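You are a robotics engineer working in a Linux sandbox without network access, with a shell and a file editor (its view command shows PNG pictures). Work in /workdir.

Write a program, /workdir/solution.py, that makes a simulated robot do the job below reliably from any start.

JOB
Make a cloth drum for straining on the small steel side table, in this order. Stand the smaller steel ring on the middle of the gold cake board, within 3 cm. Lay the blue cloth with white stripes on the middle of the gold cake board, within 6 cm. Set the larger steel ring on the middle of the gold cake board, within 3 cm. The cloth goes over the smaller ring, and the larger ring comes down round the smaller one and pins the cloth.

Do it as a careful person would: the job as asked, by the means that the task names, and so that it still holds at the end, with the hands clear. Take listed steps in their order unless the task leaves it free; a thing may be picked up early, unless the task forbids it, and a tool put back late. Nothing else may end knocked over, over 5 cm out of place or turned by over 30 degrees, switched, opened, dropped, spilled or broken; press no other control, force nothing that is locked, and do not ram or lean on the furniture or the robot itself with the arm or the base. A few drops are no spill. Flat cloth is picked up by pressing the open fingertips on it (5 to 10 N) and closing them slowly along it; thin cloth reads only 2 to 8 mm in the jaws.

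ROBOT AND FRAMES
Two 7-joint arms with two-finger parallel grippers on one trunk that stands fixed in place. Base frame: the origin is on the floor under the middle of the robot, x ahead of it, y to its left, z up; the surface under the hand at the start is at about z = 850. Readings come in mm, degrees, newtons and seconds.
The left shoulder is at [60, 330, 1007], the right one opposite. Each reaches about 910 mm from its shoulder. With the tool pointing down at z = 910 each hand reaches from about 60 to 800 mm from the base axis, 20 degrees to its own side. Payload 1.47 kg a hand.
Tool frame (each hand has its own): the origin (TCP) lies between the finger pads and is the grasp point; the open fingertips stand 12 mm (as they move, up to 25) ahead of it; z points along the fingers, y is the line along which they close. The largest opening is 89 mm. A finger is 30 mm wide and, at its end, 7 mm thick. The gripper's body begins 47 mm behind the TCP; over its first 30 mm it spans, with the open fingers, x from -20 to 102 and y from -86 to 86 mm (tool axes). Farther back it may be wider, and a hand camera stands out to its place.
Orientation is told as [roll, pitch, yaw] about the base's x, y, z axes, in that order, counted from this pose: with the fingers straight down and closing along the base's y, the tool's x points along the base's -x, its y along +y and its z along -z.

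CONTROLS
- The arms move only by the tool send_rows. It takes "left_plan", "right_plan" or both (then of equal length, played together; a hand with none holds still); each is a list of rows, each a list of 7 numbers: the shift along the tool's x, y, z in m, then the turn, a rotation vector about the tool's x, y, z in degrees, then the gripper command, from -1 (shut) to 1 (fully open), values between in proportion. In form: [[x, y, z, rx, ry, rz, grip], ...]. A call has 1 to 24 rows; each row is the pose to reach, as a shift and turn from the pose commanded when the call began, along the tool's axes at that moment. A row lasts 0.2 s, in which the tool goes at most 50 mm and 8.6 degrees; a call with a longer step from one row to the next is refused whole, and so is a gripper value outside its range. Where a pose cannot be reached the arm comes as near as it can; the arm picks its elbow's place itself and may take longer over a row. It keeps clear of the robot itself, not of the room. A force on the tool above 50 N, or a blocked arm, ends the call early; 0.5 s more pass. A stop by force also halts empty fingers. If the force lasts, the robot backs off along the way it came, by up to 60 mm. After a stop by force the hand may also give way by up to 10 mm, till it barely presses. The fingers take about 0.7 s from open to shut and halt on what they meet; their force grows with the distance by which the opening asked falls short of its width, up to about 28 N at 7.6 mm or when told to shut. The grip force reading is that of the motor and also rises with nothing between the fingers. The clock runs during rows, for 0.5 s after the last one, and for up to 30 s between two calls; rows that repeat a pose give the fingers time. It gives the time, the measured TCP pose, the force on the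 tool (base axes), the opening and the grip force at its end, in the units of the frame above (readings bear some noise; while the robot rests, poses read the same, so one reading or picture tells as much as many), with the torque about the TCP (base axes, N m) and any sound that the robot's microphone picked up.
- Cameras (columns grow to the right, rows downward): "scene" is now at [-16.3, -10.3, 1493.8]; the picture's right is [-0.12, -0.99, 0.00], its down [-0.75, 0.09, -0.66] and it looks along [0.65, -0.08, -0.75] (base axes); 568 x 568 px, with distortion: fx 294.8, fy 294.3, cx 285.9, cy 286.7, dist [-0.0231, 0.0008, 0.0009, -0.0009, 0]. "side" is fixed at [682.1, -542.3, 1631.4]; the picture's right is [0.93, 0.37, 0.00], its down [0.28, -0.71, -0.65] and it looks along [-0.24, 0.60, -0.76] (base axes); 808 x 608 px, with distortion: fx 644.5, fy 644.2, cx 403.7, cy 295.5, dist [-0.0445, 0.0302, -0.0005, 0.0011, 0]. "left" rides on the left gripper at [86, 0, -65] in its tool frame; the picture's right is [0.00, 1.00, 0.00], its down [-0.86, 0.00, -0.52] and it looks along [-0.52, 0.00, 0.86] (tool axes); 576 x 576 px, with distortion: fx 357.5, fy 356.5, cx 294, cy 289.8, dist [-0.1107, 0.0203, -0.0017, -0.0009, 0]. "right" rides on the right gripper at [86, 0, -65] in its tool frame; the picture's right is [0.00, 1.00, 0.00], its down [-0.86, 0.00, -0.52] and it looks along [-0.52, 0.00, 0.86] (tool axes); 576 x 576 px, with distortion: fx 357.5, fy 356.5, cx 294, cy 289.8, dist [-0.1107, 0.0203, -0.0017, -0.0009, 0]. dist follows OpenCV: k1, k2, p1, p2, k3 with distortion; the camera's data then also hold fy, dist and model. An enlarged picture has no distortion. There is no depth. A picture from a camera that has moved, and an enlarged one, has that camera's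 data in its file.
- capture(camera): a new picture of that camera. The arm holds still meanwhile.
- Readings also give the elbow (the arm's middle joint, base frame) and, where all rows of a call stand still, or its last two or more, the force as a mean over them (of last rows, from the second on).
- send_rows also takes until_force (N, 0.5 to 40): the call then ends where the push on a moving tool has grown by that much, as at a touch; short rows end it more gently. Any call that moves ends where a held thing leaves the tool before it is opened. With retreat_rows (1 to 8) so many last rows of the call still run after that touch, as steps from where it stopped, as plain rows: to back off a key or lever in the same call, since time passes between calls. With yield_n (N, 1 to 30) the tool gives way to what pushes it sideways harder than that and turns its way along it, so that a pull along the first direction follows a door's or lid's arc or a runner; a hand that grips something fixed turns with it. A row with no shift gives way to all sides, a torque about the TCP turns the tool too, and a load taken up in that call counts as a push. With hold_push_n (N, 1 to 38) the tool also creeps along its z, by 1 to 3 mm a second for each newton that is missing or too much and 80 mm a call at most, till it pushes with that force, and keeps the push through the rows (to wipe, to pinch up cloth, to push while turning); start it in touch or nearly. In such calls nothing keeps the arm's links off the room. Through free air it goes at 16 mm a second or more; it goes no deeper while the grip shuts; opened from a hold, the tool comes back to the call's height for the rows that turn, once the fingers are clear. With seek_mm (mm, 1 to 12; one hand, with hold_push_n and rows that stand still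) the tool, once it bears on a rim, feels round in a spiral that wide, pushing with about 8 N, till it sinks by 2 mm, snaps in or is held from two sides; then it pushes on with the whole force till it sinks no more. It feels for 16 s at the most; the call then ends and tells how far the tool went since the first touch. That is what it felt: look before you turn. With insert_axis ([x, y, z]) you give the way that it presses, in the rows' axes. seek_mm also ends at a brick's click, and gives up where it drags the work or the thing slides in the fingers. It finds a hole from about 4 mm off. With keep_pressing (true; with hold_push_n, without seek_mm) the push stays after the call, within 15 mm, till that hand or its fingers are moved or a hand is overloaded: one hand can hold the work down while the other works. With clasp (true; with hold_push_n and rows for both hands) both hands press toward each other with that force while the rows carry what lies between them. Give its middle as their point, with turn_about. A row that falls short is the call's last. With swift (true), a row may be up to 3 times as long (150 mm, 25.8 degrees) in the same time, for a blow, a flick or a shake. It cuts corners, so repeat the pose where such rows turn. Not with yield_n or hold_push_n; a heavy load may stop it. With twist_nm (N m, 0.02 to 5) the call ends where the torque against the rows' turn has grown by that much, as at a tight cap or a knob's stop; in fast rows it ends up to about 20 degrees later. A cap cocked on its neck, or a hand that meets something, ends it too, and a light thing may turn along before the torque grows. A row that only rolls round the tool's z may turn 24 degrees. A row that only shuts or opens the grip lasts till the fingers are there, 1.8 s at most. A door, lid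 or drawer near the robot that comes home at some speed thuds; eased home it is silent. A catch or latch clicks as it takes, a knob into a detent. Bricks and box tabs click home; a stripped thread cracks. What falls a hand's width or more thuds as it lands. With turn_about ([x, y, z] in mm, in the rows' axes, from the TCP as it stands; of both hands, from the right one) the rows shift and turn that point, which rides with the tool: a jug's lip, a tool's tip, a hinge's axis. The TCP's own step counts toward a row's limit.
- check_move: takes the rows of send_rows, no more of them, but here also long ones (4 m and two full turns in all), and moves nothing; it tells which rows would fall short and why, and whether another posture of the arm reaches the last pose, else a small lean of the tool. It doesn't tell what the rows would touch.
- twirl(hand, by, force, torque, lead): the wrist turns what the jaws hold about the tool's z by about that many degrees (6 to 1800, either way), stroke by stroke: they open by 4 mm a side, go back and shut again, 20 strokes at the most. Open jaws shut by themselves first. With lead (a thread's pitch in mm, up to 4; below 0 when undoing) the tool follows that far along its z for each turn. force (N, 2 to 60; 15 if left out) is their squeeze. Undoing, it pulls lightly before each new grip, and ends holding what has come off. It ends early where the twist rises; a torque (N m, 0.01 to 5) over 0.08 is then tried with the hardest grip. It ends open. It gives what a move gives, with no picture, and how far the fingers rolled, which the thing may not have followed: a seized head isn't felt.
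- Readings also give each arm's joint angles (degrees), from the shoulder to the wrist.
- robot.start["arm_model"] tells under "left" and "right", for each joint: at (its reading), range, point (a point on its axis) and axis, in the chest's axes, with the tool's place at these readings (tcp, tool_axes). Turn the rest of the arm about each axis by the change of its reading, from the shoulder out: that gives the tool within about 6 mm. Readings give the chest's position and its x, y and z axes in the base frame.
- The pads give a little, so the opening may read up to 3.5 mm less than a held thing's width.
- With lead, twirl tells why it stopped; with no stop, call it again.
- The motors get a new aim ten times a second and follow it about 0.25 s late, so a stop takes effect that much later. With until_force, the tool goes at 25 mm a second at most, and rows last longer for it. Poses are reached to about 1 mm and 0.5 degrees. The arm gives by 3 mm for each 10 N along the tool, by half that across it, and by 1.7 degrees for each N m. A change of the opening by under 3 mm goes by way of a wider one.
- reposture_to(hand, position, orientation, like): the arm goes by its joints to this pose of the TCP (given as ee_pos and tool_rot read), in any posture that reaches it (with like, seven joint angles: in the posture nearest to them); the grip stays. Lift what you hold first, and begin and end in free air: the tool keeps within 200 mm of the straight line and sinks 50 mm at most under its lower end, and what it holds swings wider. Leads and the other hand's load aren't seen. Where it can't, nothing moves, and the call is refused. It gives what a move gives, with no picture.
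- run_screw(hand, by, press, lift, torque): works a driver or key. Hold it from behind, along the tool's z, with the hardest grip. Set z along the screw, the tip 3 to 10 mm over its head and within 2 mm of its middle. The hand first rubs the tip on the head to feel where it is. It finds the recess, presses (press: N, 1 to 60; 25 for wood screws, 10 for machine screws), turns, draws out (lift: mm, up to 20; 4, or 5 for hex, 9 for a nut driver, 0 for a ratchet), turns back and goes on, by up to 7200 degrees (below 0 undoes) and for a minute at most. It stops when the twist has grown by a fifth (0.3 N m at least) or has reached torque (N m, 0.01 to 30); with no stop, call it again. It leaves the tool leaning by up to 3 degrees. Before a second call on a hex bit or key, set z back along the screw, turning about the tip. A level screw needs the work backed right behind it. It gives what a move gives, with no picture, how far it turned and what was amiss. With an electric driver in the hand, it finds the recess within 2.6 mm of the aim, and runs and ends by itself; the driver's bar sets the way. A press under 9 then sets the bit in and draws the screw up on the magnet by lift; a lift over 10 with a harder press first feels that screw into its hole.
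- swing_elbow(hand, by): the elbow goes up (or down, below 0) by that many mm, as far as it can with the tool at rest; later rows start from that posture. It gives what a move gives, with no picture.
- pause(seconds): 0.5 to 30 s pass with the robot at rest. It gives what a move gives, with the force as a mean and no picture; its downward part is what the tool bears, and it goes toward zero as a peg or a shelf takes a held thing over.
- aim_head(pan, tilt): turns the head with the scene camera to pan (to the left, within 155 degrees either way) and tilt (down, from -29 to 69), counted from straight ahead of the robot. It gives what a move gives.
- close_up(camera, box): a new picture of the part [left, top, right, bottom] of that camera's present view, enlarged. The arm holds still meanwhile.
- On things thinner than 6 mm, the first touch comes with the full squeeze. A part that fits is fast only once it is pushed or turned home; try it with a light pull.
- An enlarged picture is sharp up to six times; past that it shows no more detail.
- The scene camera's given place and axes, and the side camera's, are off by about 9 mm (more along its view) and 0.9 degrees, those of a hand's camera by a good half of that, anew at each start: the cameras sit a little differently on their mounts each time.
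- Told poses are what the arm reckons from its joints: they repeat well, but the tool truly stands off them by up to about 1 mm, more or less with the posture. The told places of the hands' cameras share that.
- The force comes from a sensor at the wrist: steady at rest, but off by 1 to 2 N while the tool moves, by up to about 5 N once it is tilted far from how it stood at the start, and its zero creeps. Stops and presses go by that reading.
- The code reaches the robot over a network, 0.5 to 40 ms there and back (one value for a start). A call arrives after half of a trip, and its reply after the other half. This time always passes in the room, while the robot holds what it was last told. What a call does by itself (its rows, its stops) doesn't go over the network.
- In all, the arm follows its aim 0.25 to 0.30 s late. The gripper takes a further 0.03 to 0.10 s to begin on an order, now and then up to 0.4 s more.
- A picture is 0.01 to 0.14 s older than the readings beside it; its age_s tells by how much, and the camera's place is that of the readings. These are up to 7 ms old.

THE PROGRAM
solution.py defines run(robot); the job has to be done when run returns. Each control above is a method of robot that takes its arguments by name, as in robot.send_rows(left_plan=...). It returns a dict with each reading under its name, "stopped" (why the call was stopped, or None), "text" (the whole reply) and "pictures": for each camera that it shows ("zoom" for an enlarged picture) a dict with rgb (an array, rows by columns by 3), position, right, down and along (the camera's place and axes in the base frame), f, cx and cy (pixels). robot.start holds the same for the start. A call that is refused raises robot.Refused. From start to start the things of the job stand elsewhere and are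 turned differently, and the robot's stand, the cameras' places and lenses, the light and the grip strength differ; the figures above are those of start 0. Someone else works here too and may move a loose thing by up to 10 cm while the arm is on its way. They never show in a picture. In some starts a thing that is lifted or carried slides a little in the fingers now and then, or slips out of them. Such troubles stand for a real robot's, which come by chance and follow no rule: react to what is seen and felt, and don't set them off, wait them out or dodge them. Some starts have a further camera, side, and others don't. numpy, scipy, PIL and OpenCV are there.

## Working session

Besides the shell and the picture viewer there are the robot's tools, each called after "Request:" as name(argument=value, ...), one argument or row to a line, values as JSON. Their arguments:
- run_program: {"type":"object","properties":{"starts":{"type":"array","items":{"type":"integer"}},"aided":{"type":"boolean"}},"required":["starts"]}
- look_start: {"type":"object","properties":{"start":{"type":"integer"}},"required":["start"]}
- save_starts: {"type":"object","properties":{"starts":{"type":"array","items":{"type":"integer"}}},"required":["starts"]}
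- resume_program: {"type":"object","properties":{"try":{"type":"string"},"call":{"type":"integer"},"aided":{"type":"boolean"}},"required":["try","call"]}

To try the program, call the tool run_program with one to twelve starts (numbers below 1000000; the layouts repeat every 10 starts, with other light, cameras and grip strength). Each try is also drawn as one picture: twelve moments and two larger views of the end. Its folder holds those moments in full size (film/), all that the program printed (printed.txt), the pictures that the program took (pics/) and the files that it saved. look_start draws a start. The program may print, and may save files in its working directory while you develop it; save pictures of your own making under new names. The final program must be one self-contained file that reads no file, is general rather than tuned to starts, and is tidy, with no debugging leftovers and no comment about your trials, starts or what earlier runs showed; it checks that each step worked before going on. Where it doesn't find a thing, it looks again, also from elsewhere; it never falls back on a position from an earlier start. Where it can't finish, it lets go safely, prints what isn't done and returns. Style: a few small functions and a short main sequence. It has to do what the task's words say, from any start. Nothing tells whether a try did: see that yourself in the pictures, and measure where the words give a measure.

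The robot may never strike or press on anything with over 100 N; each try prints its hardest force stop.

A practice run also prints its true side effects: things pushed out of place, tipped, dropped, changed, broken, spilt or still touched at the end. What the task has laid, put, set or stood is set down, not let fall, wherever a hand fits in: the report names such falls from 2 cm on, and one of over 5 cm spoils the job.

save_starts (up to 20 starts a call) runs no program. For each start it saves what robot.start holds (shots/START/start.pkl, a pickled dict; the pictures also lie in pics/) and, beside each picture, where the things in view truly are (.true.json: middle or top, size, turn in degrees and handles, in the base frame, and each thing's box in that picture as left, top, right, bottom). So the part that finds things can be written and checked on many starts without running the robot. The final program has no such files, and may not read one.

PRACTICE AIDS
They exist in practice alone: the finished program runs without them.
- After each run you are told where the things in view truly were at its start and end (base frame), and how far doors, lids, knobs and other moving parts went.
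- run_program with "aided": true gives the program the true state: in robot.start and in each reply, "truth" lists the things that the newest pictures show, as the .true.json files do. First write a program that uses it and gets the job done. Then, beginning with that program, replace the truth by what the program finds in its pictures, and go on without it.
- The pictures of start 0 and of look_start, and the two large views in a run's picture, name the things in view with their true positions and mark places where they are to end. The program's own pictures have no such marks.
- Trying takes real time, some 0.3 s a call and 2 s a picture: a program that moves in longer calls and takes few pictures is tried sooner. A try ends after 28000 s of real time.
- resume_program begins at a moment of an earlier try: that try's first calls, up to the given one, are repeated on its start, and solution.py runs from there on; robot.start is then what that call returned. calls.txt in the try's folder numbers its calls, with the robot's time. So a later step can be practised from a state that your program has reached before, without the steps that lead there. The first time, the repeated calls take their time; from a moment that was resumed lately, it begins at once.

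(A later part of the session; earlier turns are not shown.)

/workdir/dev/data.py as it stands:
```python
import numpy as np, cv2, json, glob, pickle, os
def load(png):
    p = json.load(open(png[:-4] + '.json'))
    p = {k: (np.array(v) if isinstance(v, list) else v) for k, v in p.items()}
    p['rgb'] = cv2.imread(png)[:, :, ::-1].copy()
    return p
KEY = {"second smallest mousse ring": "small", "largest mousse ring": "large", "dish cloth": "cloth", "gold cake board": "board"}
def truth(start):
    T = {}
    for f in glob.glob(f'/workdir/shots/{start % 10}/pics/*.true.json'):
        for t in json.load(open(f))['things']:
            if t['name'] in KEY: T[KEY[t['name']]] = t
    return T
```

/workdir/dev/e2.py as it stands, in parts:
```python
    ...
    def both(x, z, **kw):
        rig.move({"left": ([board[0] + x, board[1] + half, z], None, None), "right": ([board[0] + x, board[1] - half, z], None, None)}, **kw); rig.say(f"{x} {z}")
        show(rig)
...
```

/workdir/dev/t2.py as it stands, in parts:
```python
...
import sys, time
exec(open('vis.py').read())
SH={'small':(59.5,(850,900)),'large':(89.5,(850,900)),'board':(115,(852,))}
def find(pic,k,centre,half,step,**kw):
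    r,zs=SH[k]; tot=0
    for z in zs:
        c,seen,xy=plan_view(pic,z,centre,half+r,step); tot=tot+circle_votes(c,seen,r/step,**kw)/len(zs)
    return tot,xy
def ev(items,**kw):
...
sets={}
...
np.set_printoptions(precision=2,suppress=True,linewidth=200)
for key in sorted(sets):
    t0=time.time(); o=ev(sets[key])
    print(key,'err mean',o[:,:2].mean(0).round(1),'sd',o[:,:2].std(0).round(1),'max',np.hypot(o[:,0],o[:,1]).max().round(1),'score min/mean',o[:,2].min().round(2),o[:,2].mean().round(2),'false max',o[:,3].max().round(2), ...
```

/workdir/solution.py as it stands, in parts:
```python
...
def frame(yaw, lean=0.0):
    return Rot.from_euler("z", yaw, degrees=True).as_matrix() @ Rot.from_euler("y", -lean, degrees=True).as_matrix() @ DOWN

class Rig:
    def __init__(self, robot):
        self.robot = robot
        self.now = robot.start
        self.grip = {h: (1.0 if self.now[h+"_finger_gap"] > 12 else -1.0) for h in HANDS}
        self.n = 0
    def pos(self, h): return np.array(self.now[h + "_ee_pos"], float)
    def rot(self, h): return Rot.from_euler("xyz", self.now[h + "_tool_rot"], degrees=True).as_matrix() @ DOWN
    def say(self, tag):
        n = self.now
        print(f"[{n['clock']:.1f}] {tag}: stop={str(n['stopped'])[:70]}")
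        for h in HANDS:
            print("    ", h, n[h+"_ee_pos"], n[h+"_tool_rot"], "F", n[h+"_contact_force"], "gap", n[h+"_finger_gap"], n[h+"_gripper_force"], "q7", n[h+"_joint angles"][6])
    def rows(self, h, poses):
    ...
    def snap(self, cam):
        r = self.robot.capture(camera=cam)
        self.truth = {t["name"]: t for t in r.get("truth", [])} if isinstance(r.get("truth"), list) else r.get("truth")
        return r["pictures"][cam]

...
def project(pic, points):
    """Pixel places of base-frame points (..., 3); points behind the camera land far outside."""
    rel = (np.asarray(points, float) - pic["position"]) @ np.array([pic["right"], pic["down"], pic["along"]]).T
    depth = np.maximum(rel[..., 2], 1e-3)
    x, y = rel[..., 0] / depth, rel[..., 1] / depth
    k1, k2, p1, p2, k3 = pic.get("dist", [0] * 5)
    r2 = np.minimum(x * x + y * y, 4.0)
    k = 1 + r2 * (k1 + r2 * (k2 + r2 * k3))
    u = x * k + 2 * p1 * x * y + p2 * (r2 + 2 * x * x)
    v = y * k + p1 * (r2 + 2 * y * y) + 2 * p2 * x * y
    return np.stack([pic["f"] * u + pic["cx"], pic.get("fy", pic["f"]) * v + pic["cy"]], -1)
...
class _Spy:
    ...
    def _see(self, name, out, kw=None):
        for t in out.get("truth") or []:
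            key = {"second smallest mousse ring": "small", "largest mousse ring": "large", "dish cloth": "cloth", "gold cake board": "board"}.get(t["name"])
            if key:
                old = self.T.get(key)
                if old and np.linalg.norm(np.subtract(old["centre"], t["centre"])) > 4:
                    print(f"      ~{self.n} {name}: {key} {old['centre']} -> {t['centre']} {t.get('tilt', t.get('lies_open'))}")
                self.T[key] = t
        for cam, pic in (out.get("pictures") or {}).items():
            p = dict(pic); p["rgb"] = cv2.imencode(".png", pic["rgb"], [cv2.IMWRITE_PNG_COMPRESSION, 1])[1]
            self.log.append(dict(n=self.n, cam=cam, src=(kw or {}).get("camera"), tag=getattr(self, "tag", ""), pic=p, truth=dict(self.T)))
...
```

```bash
cd /workdir/dev; cat > vis2.py <<'EOF'
def circle_votes(colours, seen, radius, K=2.0, S=1.0, SH=12, D=3):
    level = np.log(colours + 12)
    gx, gy = cv2.Sobel(level, -1, 0, 1), cv2.Sobel(level, -1, 1, 0)
    xx, yy, xy = (cv2.GaussianBlur(t.sum(-1), (0, 0), S) for t in (gx * gx, gy * gy, gx * gy))
    size = np.hypot(xx - yy, 2 * xy) + 1e-9
    strength = (seen * size / (xx + yy + K * np.median((xx + yy)[seen]) + 1e-6)).astype(np.float32)
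    c, s = (xx - yy) / size, 2 * xy / size
    votes = np.zeros_like(strength)
    angles = np.radians(np.arange(0, 180, 4))
    for a in angles:
        fit = strength * np.exp(np.float32(SH) * (c * np.float32(np.cos(2 * a)) + s * np.float32(np.sin(2 * a)) - 1))
        if D: fit = cv2.dilate(fit, np.ones((D, D), np.uint8))
        for r in (radius, -radius):
            votes += cv2.warpAffine(fit, np.float32([[1, 0, r * np.sin(a)], [0, 1, r * np.cos(a)]]), fit.shape[::-1])
    return votes / (2 * len(angles))
EOF
python3 - <<'EOF'
s=open('t2.py').read()
s=s.replace("exec(open('vis.py').read())","exec(open('vis.py').read()); exec(open('vis2.py').read())")
s=s.replace("r,zs=SH[k]; tot=0","r,zs=SH[k]; tot=1").replace("tot=tot+circle_votes(c,seen,r/step,**kw)/len(zs)","tot=tot*circle_votes(c,seen,r/step,**kw)**(1/len(zs))")
s=s[:s.index("for key in sorted(sets)")]
s+='''
for kw in eval(sys.argv[1]):
    print(kw)
    for key in sorted(sets):
        if key[0] in('scene','h970','zoom1'): continue
        t0=time.time(); o=ev(sets[key],**kw)
        print('  ',key,'score',o[:,2].min().round(2),o[:,2].mean().round(2),'false',o[:,3].max().round(2),'ratio',(o[:,2]/o[:,3]).min().round(2), round((time.time()-t0)/len(o),2),end=';')
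    print()
'''
open('t3.py','w').write(s)
EOF
python3 t3.py "[dict(SH=12,D=0),dict(SH=12,D=3),dict(SH=25,D=0),dict(SH=12,D=0,K=0.7),dict(SH=12,D=0,K=5),dict(SH=12,D=0,S=0.6),dict(SH=12,D=0,S=1.5)]"
```

```text
{'SH': 12, 'D': 0}
   ('h', 'board') score 0.72 0.85 false 0.26 ratio 2.76 0.09;   ('h1020', 'large') score 0.43 0.6 false 0.29 ratio 1.48 0.17;   ('h1020', 'small') score 0.59 0.66 false 0.19 ratio 3.24 0.13;   ('zoom2', 'board') score 0.65 0.8 false 0.33 ratio 2.02 0.15;   ('zoom2', 'large') score 0.34 0.47 false 0.26 ratio 1.41 0.21;   ('zoom2', 'small') score 0.41 0.47 false 0.33 ratio 1.5 0.21;
{'SH': 12, 'D': 3}
   ('h', 'board') score 0.89 0.93 false 0.39 ratio 2.29 0.09;   ('h1020', 'large') score 0.63 0.76 false 0.34 ratio 1.89 0.17;   ('h1020', 'small') score 0.76 0.82 false 0.32 ratio 2.57 0.13;   ('zoom2', 'board') score 0.68 0.84 false 0.61 ratio 1.32 0.15;   ('zoom2', 'large') score 0.54 0.65 false 0.43 ratio 1.5 0.23;   ('zoom2', 'small') score 0.63 0.68 false 0.49 ratio 1.38 0.21;
{'SH': 25, 'D': 0}
   ('h', 'board') score 0.67 0.8 false 0.22 ratio 3.03 0.09;   ('h1020', 'large') score 0.36 0.52 false 0.23 ratio 1.57 0.14;   ('h1020', 'small') score 0.52 0.59 false 0.13 ratio 4.04 0.09;   ('zoom2', 'board') score 0.61 0.77 false 0.27 ratio 2.52 0.15;   ('zoom2', 'large') score 0.26 0.39 false 0.21 ratio 1.43 0.29;   ('zoom2', 'small') score 0.32 0.39 false 0.25 ratio 1.54 0.25;
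{'SH': 12, 'D': 0, 'K': 0.7}
   ('h', 'board') score 0.79 0.88 false 0.32 ratio 2.49 0.11;   ('h1020', 'large') score 0.46 0.63 false 0.31 ratio 1.47 0.2;   ('h1020', 'small') score 0.61 0.68 false 0.2 ratio 3.02 0.15;   ('zoom2', 'board') score 0.66 0.83 false 0.46 ratio 1.81 0.17;   ('zoom2', 'large') score 0.36 0.49 false 0.28 ratio 1.38 0.19;   ('zoom2', 'small') score 0.42 0.49 false 0.35 ratio 1.4 0.17;
{'SH': 12, 'D': 0, 'K': 5}
   ('h', 'board') score 0.61 0.8 false 0.23 ratio 3.12 0.08;   ('h1020', 'large') score 0.37 0.55 false 0.26 ratio 1.51 0.17;   ('h1020', 'small') score 0.55 0.62 false 0.16 ratio 3.44 0.13;   ('zoom2', 'board') score 0.6 0.73 false 0.28 ratio 2.26 0.13;   ('zoom2', 'large') score 0.3 0.43 false 0.22 ratio 1.41 0.21;   ('zoom2', 'small') score 0.38 0.43 false 0.29 ratio 1.64 0.2;
{'SH': 12, 'D': 0, 'S': 0.6}
   ('h', 'board') score 0.57 0.8 false 0.22 ratio 2.65 0.09;   ('h1020', 'large') score 0.39 0.57 false 0.24 ratio 1.61 0.17;   ('h1020', 'small') score 0.53 0.65 false 0.18 ratio 3.17 0.13;   ('zoom2', 'board') score 0.62 0.78 false 0.3 ratio 2.13 0.15;   ('zoom2', 'large') score 0.27 0.46 false 0.26 ratio 1.04 0.22;   ('zoom2', 'small') score 0.42 0.48 false 0.32 ratio 1.61 0.18;
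{'SH': 12, 'D': 0, 'S': 1.5}
   ('h', 'board') score 0.81 0.87 false 0.31 ratio 2.67 0.07;   ('h1020', 'large') score 0.49 0.6 false 0.26 ratio 1.93 0.12;   ('h1020', 'small') score 0.6 0.64 false 0.21 ratio 2.85 0.09;   ('zoom2', 'board') score 0.64 0.78 false 0.41 ratio 1.64 0.13;   ('zoom2', 'large') score 0.33 0.45 false 0.26 ratio 1.37 0.22;   ('zoom2', 'small') score 0.34 0.41 false 0.32 ratio 1.26 0.18;
```

```bash
cd /workdir/dev; cat > vis2.py <<'EOF'
def circle_votes(colours, seen, radii, K=3.0, S=1.2, SH=16):
    level = np.log(colours + 12)
    gx, gy = cv2.Sobel(level, -1, 0, 1), cv2.Sobel(level, -1, 1, 0)
    xx, yy, xy = (cv2.GaussianBlur(t.sum(-1), (0, 0), S) for t in (gx * gx, gy * gy, gx * gy))
    heading = np.arctan2(2 * xy, xx - yy)
    strength = (seen * np.hypot(xx - yy, 2 * xy) / (xx + yy + K * np.median((xx + yy)[seen]) + 1e-6)).astype(np.float32)
    votes = np.zeros((len(radii), *seen.shape), np.float32)
    angles = np.radians(np.arange(0, 180, 4)).tolist()
    for a in angles:
        fit = strength * np.exp(SH * (np.cos(heading - 2 * a) - 1))
        for tally, radius in zip(votes, radii):
            for r in (radius, -radius):
                tally += cv2.warpAffine(fit, np.float32([[1, 0, r * np.sin(a)], [0, 1, r * np.cos(a)]]), fit.shape[::-1])
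    return votes / (2 * len(angles))
EOF
python3 - <<'EOF'
s=open('t3.py').read()
s=s.replace("circle_votes(c,seen,r/step,**kw)","circle_votes(c,seen,r/step*np.array([.96,.98,1,1.02,1.04]),**kw)").replace("return tot,xy","return tot.max(0),xy")
s=s.replace("in('scene','h970','zoom1')","in('scene',)").replace("end=';'","end='\\n'")
open('t3.py','w').write(s)
EOF
python3 t3.py "[dict(),dict(SH=25,K=5)]"
```

```text
{}
   ('h', 'board') score 0.84 0.87 false 0.31 ratio 2.77 0.22
   ('h1020', 'large') score 0.55 0.6 false 0.26 ratio 2.14 0.59
   ('h1020', 'small') score 0.62 0.64 false 0.2 ratio 3.36 0.29
   ('h970', 'large') score 0.32 0.42 false 0.18 ratio 1.8 0.38
   ('h970', 'small') score 0.54 0.56 false 0.16 ratio 3.43 0.28
   ('zoom1', 'board') score 0.72 0.78 false 0.38 ratio 1.99 0.3
   ('zoom1', 'large') score 0.29 0.42 false 0.3 ratio 1.29 0.64
   ('zoom1', 'small') score 0.32 0.37 false 0.25 ratio 1.38 0.57
   ('zoom2', 'board') score 0.64 0.77 false 0.41 ratio 1.58 0.38
   ('zoom2', 'large') score 0.32 0.43 false 0.26 ratio 1.41 0.59
   ('zoom2', 'small') score 0.36 0.41 false 0.29 ratio 1.4 0.54

{'SH': 25, 'K': 5}
   ('h', 'board') score 0.78 0.82 false 0.26 ratio 3.08 0.21
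   ('h1020', 'large') score 0.47 0.53 false 0.18 ratio 2.69 0.39
   ('h1020', 'small') score 0.56 0.58 false 0.14 ratio 4.14 0.26
   ('h970', 'large') score 0.28 0.37 false 0.13 ratio 2.07 0.37
   ('h970', 'small') score 0.47 0.49 false 0.12 ratio 4.03 0.26
   ('zoom1', 'board') score 0.62 0.7 false 0.32 ratio 2.19 0.29
   ('zoom1', 'large') score 0.23 0.35 false 0.25 ratio 1.34 0.62
   ('zoom1', 'small') score 0.25 0.3 false 0.19 ratio 1.45 0.54
   ('zoom2', 'board') score 0.62 0.72 false 0.34 ratio 1.82 0.34
   ('zoom2', 'large') score 0.26 0.37 false 0.22 ratio 1.48 0.61
   ('zoom2', 'small') score 0.29 0.35 false 0.22 ratio 1.48 0.5
```

```bash
cd /workdir/dev; cat > t4.py <<'EOF'
s=open('t3.py').read()
exec(s[:s.index("for kw in eval")])
for st,kw in ((2.5,dict(SH=20,K=4)),(3.5,dict(SH=20,K=4,S=0.9)),(2.0,dict(SH=20,K=4,S=1.2)),(2.5,dict(SH=20,K=10,S=0.9))):
  for key in (('zoom1','small'),('zoom1','large'),('zoom2','small'),('zoom2','large')):
    res=[]
    for pic,k,t,centre,half,step in sets[key]:
        v,xy=find(pic,k,centre,half,st,**kw)
        d=np.linalg.norm(xy-t,axis=-1)
        j=np.unravel_index(np.where(d>70,v,-1).argmax(),v.shape)
        res.append((v[d<45].max(),v[j],*xy[j]))
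    res=np.array(res); w=(res[:,0]/res[:,1]).argmin()
    print(st,kw,key,'true min',res[:,0].min().round(2),'false max',res[:,1].max().round(2),'worst',w,res[w],sets[key][w][2])
EOF
python3 t4.py
```

```text
2.5 {'SH': 20, 'K': 4} ('zoom1', 'small') true min 0.28 false max 0.22 worst 5 [  0.3    0.21 813.   -49.5 ] [680. 130.]
2.5 {'SH': 20, 'K': 4} ('zoom1', 'large') true min 0.26 false max 0.27 worst 9 [  0.26   0.2  408.   125.5 ] [820.  28.]
2.5 {'SH': 20, 'K': 4} ('zoom2', 'small') true min 0.33 false max 0.25 worst 5 [  0.35   0.24 813.   -54.5 ] [680. 130.]
2.5 {'SH': 20, 'K': 4} ('zoom2', 'large') true min 0.29 false max 0.22 worst 9 [  0.29   0.2  405.5  125.5 ] [820.  28.]
3.5 {'SH': 20, 'K': 4, 'S': 0.9} ('zoom1', 'small') true min 0.26 false max 0.22 worst 5 [  0.27   0.21 812.5  -49.  ] [680. 130.]
3.5 {'SH': 20, 'K': 4, 'S': 0.9} ('zoom1', 'large') true min 0.25 false max 0.27 worst 9 [  0.25   0.21 408.   124.  ] [820.  28.]
3.5 {'SH': 20, 'K': 4, 'S': 0.9} ('zoom2', 'small') true min 0.28 false max 0.25 worst 6 [   0.3     0.24  718.   -210.  ] [686.  78.]
3.5 {'SH': 20, 'K': 4, 'S': 0.9} ('zoom2', 'large') true min 0.26 false max 0.24 worst 9 [  0.26   0.21 408.   124.  ] [820.  28.]
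2.0 {'SH': 20, 'K': 4, 'S': 1.2} ('zoom1', 'small') true min 0.31 false max 0.22 worst 1 [  0.34   0.22 796.5  -99.5 ] [675. 108.]
2.0 {'SH': 20, 'K': 4, 'S': 1.2} ('zoom1', 'large') true min 0.27 false max 0.27 worst 9 [  0.27   0.19 406.5  124.5 ] [820.  28.]
2.0 {'SH': 20, 'K': 4, 'S': 1.2} ('zoom2', 'small') true min 0.37 false max 0.25 worst 5 [  0.41   0.23 814.5  -55.5 ] [680. 130.]
2.0 {'SH': 20, 'K': 4, 'S': 1.2} ('zoom2', 'large') true min 0.31 false max 0.22 worst 9 [  0.31   0.2  406.5  124.5 ] [820.  28.]
2.5 {'SH': 20, 'K': 10, 'S': 0.9} ('zoom1', 'small') true min 0.26 false max 0.19 worst 1 [  0.29   0.19 735.5  -89.5 ] [675. 108.]
2.5 {'SH': 20, 'K': 10, 'S': 0.9} ('zoom1', 'large') true min 0.23 false max 0.24 worst 9 [  0.23   0.15 405.5  125.5 ] [820.  28.]
2.5 {'SH': 20, 'K': 10, 'S': 0.9} ('zoom2', 'small') true min 0.3 false max 0.21 worst 6 [   0.32    0.19  720.5  -212.  ] [686.  78.]
2.5 {'SH': 20, 'K': 10, 'S': 0.9} ('zoom2', 'large') true min 0.26 false max 0.19 worst 9 [  0.26   0.16 405.5  125.5 ] [820.  28.]
```

```bash
cd /workdir/dev; cat > main.py <<'EOF'
"""Make a cloth drum: small ring on the cake board, cloth over it, large ring down round both.

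Lengths are in mm and angles in degrees, in the robot's base frame.
"""
from collections import namedtuple

import cv2
import numpy as np
from scipy.spatial.transform import Rotation

TABLE = 850.0
AREA_MIDDLE, AREA_HALF = np.array([600.0, -20.0]), 400.0    # the square in front of the robot that is searched
SIDES = {"left": 1, "right": -1}
SHOULDER = {hand: np.array([60.0, 330.0 * side]) for hand, side in SIDES.items()}
SHOULDER_Z, ARM_SPAN = 1007.0, 630.0
WRIST_BACK, WRIST_IN = 247.0, 76.0      # the wrist's middle from the TCP: along the tool and towards the shoulder
WIDE, FINGERTIP = 89.0, 23.0            # full opening; how far half-open fingertips stand ahead of the TCP

Round = namedtuple("Round", "name radius edges")    # edges: heights of its circular edges over the table
BOARD = Round("cake board", 115.0, (2.0,))
SMALL = Round("small ring", 60.0, (1.0, 51.0))
LARGE = Round("large ring", 90.0, (1.0, 51.0))
SEATED = Round("large ring on the cloth", 90.0, (55.0,))
RING_GRIP_Z = TABLE + 45
PINCH_BACK, PINCH_IN, PINCH_OPEN = 35.0, 18.0, 55.0     # from the cloth's far edge, from its side edge; opening
TRIES = 4


class Setback(Exception):
    """A step did not turn out as it should."""


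# ---------------------------------------------------------------- geometry

def unit(vector):
    return vector / np.linalg.norm(vector)


def distance(a, b):
    return float(np.linalg.norm(np.subtract(a, b)))


def easy_yaw(hand, xy):
    """The yaw at which the fingers close along the arm and the wrist joint is far from its limits."""
    out = xy - SHOULDER[hand]
    return np.degrees(np.arctan2(out[1], out[0])) + 90 * SIDES[hand]


def pose(hand, xy, z, yaw=None):
    """A tool pose that points down, leaning outward only as far as the arm's reach demands."""
    yaw = easy_yaw(hand, xy) if yaw is None else yaw
    out = xy - SHOULDER[hand]
    for lean in np.radians(np.arange(45)):
        wrist = (np.linalg.norm(out) - WRIST_BACK * np.sin(lean) - WRIST_IN * np.cos(lean),
                 z - SHOULDER_Z + WRIST_BACK * np.cos(lean) - WRIST_IN * np.sin(lean))
        if np.hypot(*wrist) < ARM_SPAN:
            break
    leaning = Rotation.from_rotvec(lean * unit(np.array([out[1], -out[0], 0.0])))
    return np.array([*xy, z]), leaning * Rotation.from_euler("yz", [180, yaw], degrees=True)


# ---------------------------------------------------------------- the robot

class Rig:
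    """The robot with its latest readings, moved by poses in the base frame."""

    def __init__(self, robot):
        self.robot, self.now = robot, robot.start
        self.opening = dict.fromkeys(SIDES, WIDE)
        self.camera_shift = {hand: np.zeros(3) for hand in SIDES}       # in tool axes

    def place(self, hand):
        return np.array(self.now[hand + "_ee_pos"], float)

    def turn(self, hand):
        rot = Rotation.from_euler("xyz", self.now[hand + "_tool_rot"], degrees=True)
        return rot * Rotation.from_euler("y", 180, degrees=True)

    def holds(self, hand):
        return self.opening[hand] == 0 and self.now[hand + "_finger_gap"] > 1.5

    def send(self, plans, **options):
        """Play {hand: [(place, turn, opening), ...]}; tell whether it ran to its end."""
        for first in range(0, len(next(iter(plans.values()))), 24):
            rows = {}
            for hand, plan in plans.items():
                here, back = self.place(hand), self.turn(hand).inv()
                rows[hand + "_plan"] = [[*(back.apply(place - here) / 1000).tolist(),
                                         *(back * turn).as_rotvec(degrees=True).tolist(),
                                         float(2 * opening / WIDE - 1)]
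                                        for place, turn, opening in plan[first:first + 24]]
            self.now = self.robot.send_rows(**rows, **options)
            if self.now["stopped"]:
                return False
        return True

    def glide(self, paths, step=44.0, **options):
        """Go through {hand: [pose, ...]} with a soft start and end, by at most step mm a row."""
        paths = {hand: [(self.place(hand), self.turn(hand)), *path] for hand, path in paths.items()}
        legs = np.max([[max(distance(p, q) / step, np.degrees((s * r.inv()).magnitude()) / 7.5, 0.01)
                        for (p, r), (q, s) in zip(path, path[1:])] for path in paths.values()], axis=0)
        count = int(np.ceil(legs.sum())) + 2
        pace = np.minimum(1.0, np.minimum(np.arange(count) + 1, count - np.arange(count)) / 3)
        pace = np.append(pace, [0.0]) if pace.sum() >= legs.sum() else np.insert(pace, count // 2, 1.0)
        marks = np.interp(np.cumsum(pace) / pace.sum(), np.cumsum([0, *legs]) / legs.sum(), np.arange(len(legs) + 1))
        plans = {hand: [] for hand in paths}
        for mark in marks:
            leg = min(int(mark), len(legs) - 1)
            for hand, path in paths.items():
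                (p, r), (q, s), part = path[leg], path[leg + 1], mark - leg
                turn = Rotation.from_rotvec(part * (s * r.inv()).as_rotvec()) * r
                plans[hand].append((p + part * (q - p), turn, self.opening[hand]))
        return self.send(plans, **options)

    def move(self, paths, step=44.0):
        """A glide that must arrive."""
        if not self.glide(paths, step):
            raise Setback("a move was stopped: " + self.now["stopped"])
        for hand, path in paths.items():
            if distance(self.place(hand), path[-1][0]) > 15:
                raise Setback(f"the {hand} hand fell short of its aim")

    def lower(self, hand, z, force, step=5.0):
        """Go straight down to z at most; tell whether something was met on the way."""
        goal = np.array([*self.place(hand)[:2], z]), self.turn(hand)
        return not self.glide({hand: [goal]}, step, until_force=force)

    def rise(self, hands, z):
        self.move({hand: [(np.maximum(self.place(hand), [-np.inf, -np.inf, z]), self.turn(hand))] for hand in hands}, 30)

    def grip(self, hands, opening, stages=1, **options):
        """Bring the fingers to this opening (0 shuts them hard), slowly with more stages."""
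        plans = {hand: [(self.place(hand), self.turn(hand), between)
                        for between in [*np.linspace(self.opening[hand], opening, stages + 1)[1:], opening]]
                 for hand in hands}
        self.opening.update(dict.fromkeys(hands, opening))
        self.send(plans, **options)

    def picture(self, camera):
        pic = dict(self.robot.capture(camera=camera)["pictures"][camera])
        if camera in SIDES:
            pic["position"] = pic["position"] + self.turn(camera).apply(self.camera_shift[camera])
        return pic


def rest_pose(hand):
    return pose(hand, np.array([330.0, 300.0 * SIDES[hand]]), TABLE + 280, 90 * SIDES[hand])


def get_ready(rig):
    """Bring both arms to their rest, in a posture that leaves the wrists room to turn, and face the table."""
    rig.rise(SIDES, TABLE + 290)
    for hand, side in SIDES.items():
        rig.now = rig.robot.reposture_to(hand=hand, position=rest_pose(hand)[0].tolist(), orientation=[0, 0, 90 * side],
                                         like=[20, -35, -15, 120, -10, 90, -90])
    rig.now = rig.robot.aim_head(pan=0, tilt=47)


def park(rig, hands=tuple(SIDES)):
    """Take empty hands up and back to their rest, out of the scene camera's view of the table."""
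    away = [hand for hand in hands if distance(rig.place(hand), rest_pose(hand)[0]) > 20]
    if away:
        rig.move({hand: [(np.maximum(rig.place(hand), [-np.inf, -np.inf, TABLE + 130]), rig.turn(hand)),
                         rest_pose(hand)] for hand in away})


def let_go(rig):
    """Lower whatever is held until it bears on something, open the fingers and withdraw."""
    for hand in SIDES:
        if rig.holds(hand):
            rig.lower(hand, TABLE + 35, 4)
        if rig.opening[hand] == 0:
            rig.grip([hand], 20)
        park(rig, [hand])


# ---------------------------------------------------------------- seeing

def project(pic, points):
    """The pixels at which base-frame points (..., 3) show in a picture."""
    local = (np.asarray(points, float) - pic["position"]) @ np.array([pic["right"], pic["down"], pic["along"]]).T
    depth = np.maximum(local[..., 2], 1e-3)
    x, y = local[..., 0] / depth, local[..., 1] / depth
    k1, k2, p1, p2, k3 = pic.get("dist", np.zeros(5))
    r2 = np.minimum(x * x + y * y, 4.0)
    radial = 1 + r2 * (k1 + r2 * (k2 + r2 * k3))
    u = x * radial + 2 * p1 * x * y + p2 * (r2 + 2 * x * x)
    v = y * radial + 2 * p2 * x * y + p1 * (r2 + 2 * y * y)
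    return np.stack([pic["f"] * u + pic["cx"], pic.get("fy", pic["f"]) * v + pic["cy"]], -1)


def plan_view(pic, z, middle, half, cell):
    """A picture redrawn on the level plane at height z: colours, which cells are in view, and their xy."""
    ticks = np.arange(-half, half + cell / 2, cell)
    xy = np.stack(np.meshgrid(middle[0] + ticks, middle[1] + ticks, indexing="ij"), -1)
    pixels = project(pic, np.dstack([xy, np.full(xy.shape[:2], z)])).astype(np.float32)
    seen = ((pixels >= 1) & (pixels < np.array(pic["rgb"].shape[1::-1]) - 2)).all(-1)
    smooth = cv2.GaussianBlur(pic["rgb"].astype(np.float32), (0, 0), 0.7)
    return cv2.remap(smooth, pixels, None, cv2.INTER_LINEAR, borderMode=cv2.BORDER_REPLICATE), seen, xy


def circle_votes(colours, seen, radii):
    """For each radius (in cells) and each cell as a middle: the share of that circle along which an edge runs."""
    votes = np.zeros((len(radii), *seen.shape), np.float32)
    if not seen.any():
        return votes
    level = np.log(colours + 12)
    gx, gy = cv2.Sobel(level, -1, 0, 1), cv2.Sobel(level, -1, 1, 0)
    xx, yy, xy = (cv2.GaussianBlur(term.sum(-1), (0, 0), 1.2) for term in (gx * gx, gy * gy, gx * gy))
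    double_angle = np.arctan2(2 * xy, xx - yy)
    strength = seen * np.hypot(xx - yy, 2 * xy) / (xx + yy + 4 * np.median((xx + yy)[seen]) + 1e-6)
    angles = np.radians(np.arange(0, 180, 4)).tolist()
    for angle in angles:
        facing = (strength * np.exp(20 * (np.cos(double_angle - 2 * angle) - 1))).astype(np.float32)
        for tally, radius in zip(votes, radii):
            for reach in (radius, -radius):
                shift = np.float32([[1, 0, reach * np.sin(angle)], [0, 1, reach * np.cos(angle)]])
                tally += cv2.warpAffine(facing, shift, facing.shape[::-1])
    return votes / (2 * len(angles))


def find_round(pic, thing, middle, half, least):
    """The middle of a round thing within half of middle, or None if less than that share of its edges shows."""
    cell = 1.5 if half < 200 else 2.0
    radii = thing.radius / cell * np.linspace(0.96, 1.04, 5)
    score = 1.0
    for height in thing.edges:
        colours, seen, xy = plan_view(pic, TABLE + height, middle, half + thing.radius, cell)
        score = score * circle_votes(colours, seen, radii) ** (1 / len(thing.edges))
    score = score.max(0) * (np.abs(xy - middle).max(-1) <= half)
    best = np.unravel_index(score.argmax(), score.shape)
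    note("find", thing.name, xy[best], float(score[best]))
    return xy[best] if score[best] > least else None


def cloth_points(pic, middle, half, z=TABLE + 1):
    """The xy of the cells (2 mm square) in the largest blue patch, with the stripes inside it filled in."""
    colours, seen, xy = plan_view(pic, z, middle, half, 2.0)
    red, green, blue = np.moveaxis(colours + 8, -1, 0)
    mask = (seen & (blue > 1.35 * red) & (blue > 1.12 * green)).astype(np.uint8)
    mask = cv2.morphologyEx(mask, cv2.MORPH_OPEN, np.ones((3, 3), np.uint8))
    mask = cv2.morphologyEx(mask, cv2.MORPH_CLOSE, cv2.getStructuringElement(cv2.MORPH_ELLIPSE, (13, 13)))
    count, labels, stats, _ = cv2.connectedComponentsWithStats(mask)
    return xy[labels == 1 + stats[1:, cv2.CC_STAT_AREA].argmax()] if count > 1 else np.zeros((0, 2))


def overviews(rig):
    """Pictures of the table from one viewpoint after another, with the hands out of the way."""
    park(rig)
    scene = rig.picture("scene")
    for near in (-1.0, -0.25):
        pixels = project(scene, [[*(AREA_MIDDLE + AREA_HALF * np.array([x, y])), TABLE] for x in (near, 1) for y in (-1, 1)])
        box = np.clip([*pixels.min(0), *pixels.max(0)], 0, min(scene["rgb"].shape[:2]) - 1)
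        yield rig.robot.close_up(camera="scene", box=box.astype(int).tolist())["pictures"]["zoom"]
        park(rig)
    if "side" in rig.robot.start["pictures"]:
        yield rig.picture("side")
    for hand, side in SIDES.items():
        for x in (380.0, 560.0):
            park(rig, [other for other in SIDES if other != hand])
            xy = np.array([x, 80.0 * side])
            rig.move({hand: [pose(hand, xy, TABLE + 320, easy_yaw(hand, xy) - 50 * side)]})
            yield rig.picture(hand)


def nearer_hand(xy):
    return min(SIDES, key=lambda hand: distance(xy, SHOULDER[hand]))


def look_at(rig, hand, thing, guess, yaw=None):
    """Hover over a round thing and measure its middle with that hand's camera; None if it isn't there."""
    if thing in (SMALL, LARGE):
        hover = pose(hand, guess - thing.radius * unit(guess - SHOULDER[hand]), TABLE + 170)
    else:
        hover = pose(hand, guess, TABLE + 210, yaw)
    rig.move({hand: [hover]})
    return find_round(rig.picture(hand), thing, guess, 130, 0.33)


def locate(rig, thing):
    """Spot a round thing from afar, then measure it from close by; the nearer hand stays over it."""
    for pic in overviews(rig):
        guess = find_round(pic, thing, AREA_MIDDLE, AREA_HALF, 0.15)
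        for _ in range(3):
            if guess is None:
                break
            hand = nearer_hand(guess)
            park(rig, [other for other in SIDES if other != hand])
            found = look_at(rig, hand, thing, guess)
            if found is not None and distance(found, guess) < 45:
                return hand, found
            guess = found
    raise Setback(f"the {thing.name} was not found")


def far_corners(rig):
    """The cloth's two corners farthest from the robot as {hand: xy}, and the direction of the edge between them."""
    for pic in overviews(rig):
        points = cloth_points(pic, AREA_MIDDLE, AREA_HALF + 50)
        if len(points) * 4 < 200 ** 2:
            continue
        slant = np.radians((cv2.minAreaRect(points.astype(np.float32))[2] + 45) % 90 - 45)
        ahead, left = np.array([np.cos(slant), np.sin(slant)]), np.array([-np.sin(slant), np.cos(slant)])
        corners = {hand: points[(points @ (ahead + side * left)).argmax()] for hand, side in SIDES.items()}
        rig.move({hand: [pose(hand, corners[hand] - 35 * ahead - 10 * side * left, TABLE + 140, np.degrees(slant) + 90 * side)]
                  for hand, side in SIDES.items()})
        near = {hand: cloth_points(rig.picture(hand), corners[hand], 130) for hand in SIDES}
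        if all(len(points) * 4 > 50 ** 2 for points in near.values()):
            found = {hand: near[hand][(near[hand] @ (ahead + side * left)).argmax()] for hand, side in SIDES.items()}
            note("corners", corners, found)
            if all(distance(found[hand], corners[hand]) < 60 for hand in SIDES):
                return found
    raise Setback("the cloth was not found")


# ---------------------------------------------------------------- the steps

def true_up_cameras(rig):
    """Measure how each hand camera sits on its mount, from views of the board at opposite turns of the hand."""
    _, guess = locate(rig, BOARD)
    park(rig, ["right"])
    sights = []
    for hand, extra in (("left", 0), ("left", 120), ("right", 0)):
        if hand == "right":
            rig.move({"left": [pose("left", guess, TABLE + 210)]})
            park(rig, ["left"])
        found = look_at(rig, hand, BOARD, guess, easy_yaw(hand, guess) + extra)
        if found is None:
            raise Setback("the cake board was lost from view")
        sights.append((found, rig.turn(hand).as_matrix()[:2, :2]))
    (first, axes_first), (second, axes_second), (third, axes_third) = sights
    left = np.linalg.solve(axes_first - axes_second, second - first)
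    right = np.linalg.solve(axes_third, first + axes_first @ left - third)
    note("shift", left, right)
    if max(np.linalg.norm(left), np.linalg.norm(right)) > 18:
        raise Setback("the cake board moved while it was measured")
    rig.camera_shift = {"left": np.append(left, 0.0), "right": np.append(right, 0.0)}


def take_ring(rig, ring):
    """Grip a ring by its nearest wall; one beyond upright reach is first slid closer. Gives the hand."""
    hand, middle = locate(rig, ring)
    out = unit(middle - SHOULDER[hand])
    wall = middle - (ring.radius - 3) * out
    place, turn = pose(hand, wall, RING_GRIP_Z)
    place = place + FINGERTIP * (np.array([0, 0, -1]) - turn.apply([0, 0, 1]))
    rig.grip([hand], 44)
    rig.move({hand: [(place + [0, 0, 45], turn)]})
    if rig.lower(hand, place[2], 6):
        raise Setback(f"a finger came down on the {ring.name}")
    if distance(wall, SHOULDER[hand]) > 660:
        rig.move({hand: [pose(hand, SHOULDER[hand] + 655 * out, RING_GRIP_Z)]}, 10)
    rig.grip([hand], 0, 2)
    if not rig.holds(hand):
        raise Setback(f"the fingers missed the {ring.name}")
    return hand


def put_ring(rig, hand, ring, target, lift, seat):
    """Carry the held ring at this height to the target and set it down, expecting it to bear seat mm over the table."""
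    wall = target - (ring.radius - 3) * unit(target - SHOULDER[hand])
    rig.rise([hand], RING_GRIP_Z + lift)
    rig.move({hand: [pose(hand, wall, RING_GRIP_Z + lift)]}, 30)
    if not rig.holds(hand):
        raise Setback(f"the {ring.name} slipped out of the fingers")
    rig.lower(hand, RING_GRIP_Z + seat - 8, 6, 4)
    note("bears", rig.place(hand)[2] - RING_GRIP_Z, rig.now[hand + "_finger_gap"], rig.now[hand + "_contact_force"])
    rig.grip([hand], 18)
    rig.rise([hand], TABLE + 110)


def stand_small_ring(rig):
    """Stand the small ring on the middle of the board; gives where it stands."""
    _, board = locate(rig, BOARD)
    hand = take_ring(rig, SMALL)
    put_ring(rig, hand, SMALL, board, 25, 3)
    board = look_at(rig, hand, BOARD, board)
    ring = None if board is None else find_round(rig.picture(hand), SMALL, board, 60, 0.3)
    if ring is None or distance(ring, board) > 10:
        raise Setback("the small ring is not on the middle of the board")
    return ring


def pinch_cloth(rig):
    """Pinch the cloth near its two far corners. Gives the middle between the pinches, their direction ahead and half span."""
    corners = far_corners(rig)
    left = unit(corners["left"] - corners["right"])
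    ahead = np.array([left[1], -left[0]])
    spots = {hand: corners[hand] - PINCH_BACK * ahead - PINCH_IN * side * left for hand, side in SIDES.items()}
    slant = np.degrees(np.arctan2(ahead[1], ahead[0]))
    rig.grip(SIDES, PINCH_OPEN)
    rig.move({hand: [pose(hand, spots[hand], z, slant + 90 * side) for z in (TABLE + 85, TABLE + 35)]
              for hand, side in SIDES.items()}, 30)
    for hand in SIDES:
        if not rig.lower(hand, TABLE + 8, 4, 2.5):
            raise Setback("the fingertips did not reach the cloth")
    rig.grip(SIDES, 0, 8, hold_push_n=7)
    note("pinch", [rig.now[hand + "_finger_gap"] for hand in SIDES])
    if not all(map(rig.holds, SIDES)):
        raise Setback("a pinch missed the cloth")
    return (spots["left"] + spots["right"]) / 2, ahead, distance(*spots.values()) / 2


def carry_cloth(rig, half_span, stations, step):
    """Move the held edge, kept straight, through stations (middle, direction ahead, height over the table)."""
    rig.move({hand: [pose(hand, middle + side * half_span * np.array([-ahead[1], ahead[0]]), TABLE + height,
                          np.degrees(np.arctan2(ahead[1], ahead[0])) + 90 * side) for middle, ahead, height in stations]
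              for hand, side in SIDES.items()}, step)
    if not all(map(rig.holds, SIDES)):
        raise Setback("the cloth slipped out of the fingers")


def lay_cloth(rig, drum):
    """Hang the cloth from its far corners and unroll it over the small ring, away from the robot."""
    held, ahead, half_span = pinch_cloth(rig)
    forward = np.array([1.0, 0.0])
    carry_cloth(rig, half_span, [(held, ahead, 60), (held - 100 * ahead, ahead, 240), (held - 170 * ahead, ahead, 335)], 25)
    carry_cloth(rig, half_span, [(drum - 150 * forward, forward, 335)], 25)
    arc = ((-140, 275), (-55, 215), (25, 140), (70, 80), (84, 38))
    carry_cloth(rig, half_span, [(drum + x * forward, forward, height) for x, height in arc], 18)
    rig.grip(SIDES, 40, 2)
    rig.rise(SIDES, TABLE + 130)
    park(rig, ["right"])
    rig.move({"left": [pose("left", drum, TABLE + 300)]})
    points = cloth_points(rig.picture("left"), drum, 260)
    note("laid", points.mean(0) - drum, points.min(0) - drum, points.max(0) - drum, len(points) * 4)


def set_large_ring(rig, drum):
    """Bring the large ring down round the small one, onto the cloth."""
    hand = take_ring(rig, LARGE)
    put_ring(rig, hand, LARGE, drum, 88, 5)
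    ring = look_at(rig, hand, SEATED, drum)
    if ring is None or distance(ring, drum) > 20:
        raise Setback("the large ring is not down round the small one")


def persist(rig, step, *arguments):
    """Do a step, beginning it anew after each setback."""
    for tries_left in reversed(range(TRIES)):
        try:
            return step(rig, *arguments)
        except Setback as trouble:
            print(f"{step.__name__}: {trouble}")
            let_go(rig)
            if not tries_left:
                raise


def run(robot):
    rig = Rig(robot)
    get_ready(rig)
    persist(rig, true_up_cameras)
    drum = persist(rig, stand_small_ring)
    persist(rig, lay_cloth, drum)
    persist(rig, set_large_ring, drum)
    park(rig)
EOF
cat > spy.py <<'EOF'


# ---- development wrapper ----
import json as _json, traceback as _tb
_LOG = open("log.txt", "w")
def note(*a):
    def f(x):
        if isinstance(x, dict): return {k: f(v) for k, v in x.items()}
        if isinstance(x, (np.ndarray, float)): return np.round(x, 2).tolist()
        return x
    print(*map(f, a), file=_LOG, flush=True)
class _Spy:
    def __init__(self, robot):
        self._r, self.start, self.Refused = robot, robot.start, robot.Refused
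        self.T, self.n, self.hist = {}, 0, []
        self._see("start", robot.start)
    def _see(self, name, out, kw={}):
        if "left_ee_pos" in out:
            note(f"#{self.n} t={out['clock']} {name}", {k: v for k, v in kw.items() if "plan" not in k and k not in ("like", "position")} or "",
                 *[f"{h[0].upper()}{out[h+'_ee_pos']} g{out[h+'_finger_gap']} Fz{out[h+'_contact_force'][2]}" for h in SIDES if h + "_plan" in kw], "STOP " + out["stopped"][:110] if out["stopped"] else "",
                 *[l for l in out["text"].split("\n") if "sound" in l.lower()])
        for t in out.get("truth") or []:
            key = {"second smallest mousse ring": "small", "largest mousse ring": "large", "dish cloth": "cloth", "gold cake board": "board"}.get(t["name"])
            if key:
                old = self.T.get(key)
                if not old or np.linalg.norm(np.subtract(old["centre"], t["centre"])) > 2.5 or old.get("tilt") != t.get("tilt"):
                    note(f"      ~ {key} -> {t['centre']} {t.get('tilt', t.get('lies_open'))}", t.get("own_corners", ""))
                    self.T[key] = t
        if out.get("pictures"):
            self.hist.append(dict(n=self.n, cam=list(out["pictures"]), pos=[np.array(p["position"]).tolist() for p in out["pictures"].values()], truth=dict(self.T)))
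    def __getattr__(self, name):
        f = getattr(self._r, name)
        def call(*a, **kw):
            out = f(*a, **kw); self.n += 1
            self._see(name, out, kw)
            return out
        return call
_run = run
def run(robot):
    spy = _Spy(robot)
    try: _run(spy)
    except Exception as e:
        note(_tb.format_exc()); print("EXC", repr(e)[:200])
    finally: _json.dump(spy.hist, open("hist.json", "w"))
EOF
cat main.py spy.py > ../solution.py; python3 - <<'EOF'
import numpy as np
for L in (0.01,0.5,1,1.5,2,2.9,3,3.5,5,10.01,20):
    count=int(np.ceil(L))+2
    pace=np.minimum(1.0,np.minimum(np.arange(count)+1,count-np.arange(count))/3)
    pace=np.append(pace,[0.0]) if pace.sum()>=L else np.insert(pace,count//2,1.0)
    print(L,len(pace),(pace/pace.sum()*L).max().round(2))
EOF
```

```text
0.01 4 0.0
0.5 4 0.25
1 4 0.5
1.5 5 0.5
2 5 0.67
2.9 6 0.97
3 6 1.0
3.5 7 0.88
5 8 1.0
10.01 14 0.91
20 23 1.0
```

Request:
run_program(
  starts=[5,6,7],
  aided=true,
)

```text
start 5: the program ran to its end; ended at 144 s after 76 calls; force stops 0; side effects: none; picture: runs/006_start5/film.png
truly, at the start (base frame, mm): second smallest mousse ring middle [585.0, 65.0, 875.0], turned 179.0 degrees; gold cake board face top [348.0, 130.0, 853.0], turned -95.0 degrees; dish cloth middle [401.0, -176.0, 851.0], its own corners [[240.0, -23.0, 851.0], [248.0, -326.0, 851.0], [552.0, -323.0, 851.0], [544.0, -21.0, 851.0]], 100% lying open; largest mousse ring middle [816.0, -219.0, 875.0], turned -131.0 degrees; gold cake board middle [348.0, 130.0, 851.0], turned -95.0 degrees
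truly, at the end (base frame, mm): second smallest mousse ring middle [352.0, 133.0, 878.0], turned 172.0 degrees; gold cake board face top [348.0, 130.0, 853.0], turned -95.0 degrees; dish cloth middle [354.0, 134.0, 868.0], its own corners [[223.0, 270.0, 851.0], [238.0, 1.0, 851.0], [461.0, -4.0, 851.0], [455.0, 275.0, 851.0]], 67% lying open; largest mousse ring middle [354.0, 135.0, 881.0], turned -83.0 degrees; gold cake board middle [348.0, 130.0, 851.0], turned -95.0 degrees
truly, parts that move: griddle dial turns from 0 (shut) to 260 (open) degrees: 0 at the start, 0 to 0 on the way, 0 at the end

start 6: the program ran to its end; ended at 177 s after 91 calls; force stops 0; side effects: none; picture: runs/006_start6/film.png
truly, at the start (base frame, mm): second smallest mousse ring middle [629.0, 114.0, 875.0], turned 88.0 degrees; gold cake board face top [389.0, 145.0, 853.0], turned -146.0 degrees; dish cloth middle [451.0, -176.0, 851.0], its own corners [[290.0, -23.0, 851.0], [298.0, -326.0, 851.0], [602.0, -323.0, 851.0], [594.0, -21.0, 851.0]], 100% lying open; largest mousse ring middle [853.0, -77.0, 875.0], turned 153.0 degrees; griddle dial middle [257.0, 631.0, 817.0], turned to 0.0 degrees (shut 0.0, open 260.0); grease drawer middle [392.0, 812.0, 784.0], slid to 0.0 (shut 0.0, open 240.0); gold cake board middle [389.0, 145.0, 851.0], turned -146.0 degrees
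truly, at the end (base frame, mm): second smallest mousse ring middle [391.0, 148.0, 878.0], turned 70.0 degrees; gold cake board face top [389.0, 145.0, 853.0], turned -146.0 degrees; dish cloth middle [399.0, 153.0, 868.0], its own corners [[272.0, 289.0, 851.0], [269.0, 39.0, 851.0], [490.0, 7.0, 851.0], [498.0, 295.0, 851.0]], 67% lying open; largest mousse ring middle [392.0, 150.0, 880.0], turned -170.0 degrees; gold cake board middle [389.0, 145.0, 851.0], turned -146.0 degrees
truly, parts that move: griddle dial turns from 0 (shut) to 260 (open) degrees: 0 at the start, 0 to 0 on the way, 0 at the end; grease drawer slides from 0 (shut) to 240 (open) mm: 0 at the start, 0 to 0 on the way, 0 at the end
stand_small_ring: the fingers missed the small ring

start 7: the program ran to its end; ended at 220 s after 101 calls; force stops 0; side effects: none; picture: runs/006_start7/film.png
truly, at the start (base frame, mm): second smallest mousse ring middle [749.0, 80.0, 875.0], turned -53.0 degrees; gold cake board face top [480.0, 80.0, 853.0], turned -90.0 degrees; dish cloth middle [501.0, -226.0, 851.0], its own corners [[340.0, -73.0, 851.0], [348.0, -376.0, 851.0], [652.0, -373.0, 851.0], [644.0, -71.0, 851.0]], 100% lying open; largest mousse ring middle [864.0, -226.0, 875.0], turned 166.0 degrees; gold cake board middle [480.0, 80.0, 851.0], turned -90.0 degrees
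truly, at the end (base frame, mm): second smallest mousse ring middle [483.0, 80.0, 878.0], turned -63.0 degrees; gold cake board face top [480.0, 80.0, 853.0], turned -90.0 degrees; dish cloth middle [612.0, -232.0, 851.0], its own corners [[460.0, -71.0, 851.0], [454.0, -374.0, 851.0], [745.0, -386.0, 852.0], [762.0, -85.0, 851.0]], 100% lying open; largest mousse ring middle [864.0, -226.0, 875.0], turned 166.0 degrees; gold cake board middle [480.0, 80.0, 851.0], turned -90.0 degrees; griddle dial middle [307.0, 581.0, 817.0], turned to 0.0 degrees (shut 0.0, open 260.0)
truly, parts that move: griddle dial turns from 0 (shut) to 260 (open) degrees: 0 at the start, 0 to 0 on the way, 0 at the end
lay_cloth: a pinch missed the cloth
lay_cloth: a pinch missed the cloth
lay_cloth: a pinch missed the cloth
lay_cloth: a move was stopped: stopped in row 4 (left hand): the held thing left the tool; the commanded pose is now the measured one
EXC Setback('a move was stopped: stopped in row 4 (left hand): the held thing left the tool; the commanded pose is now the measured one')
```

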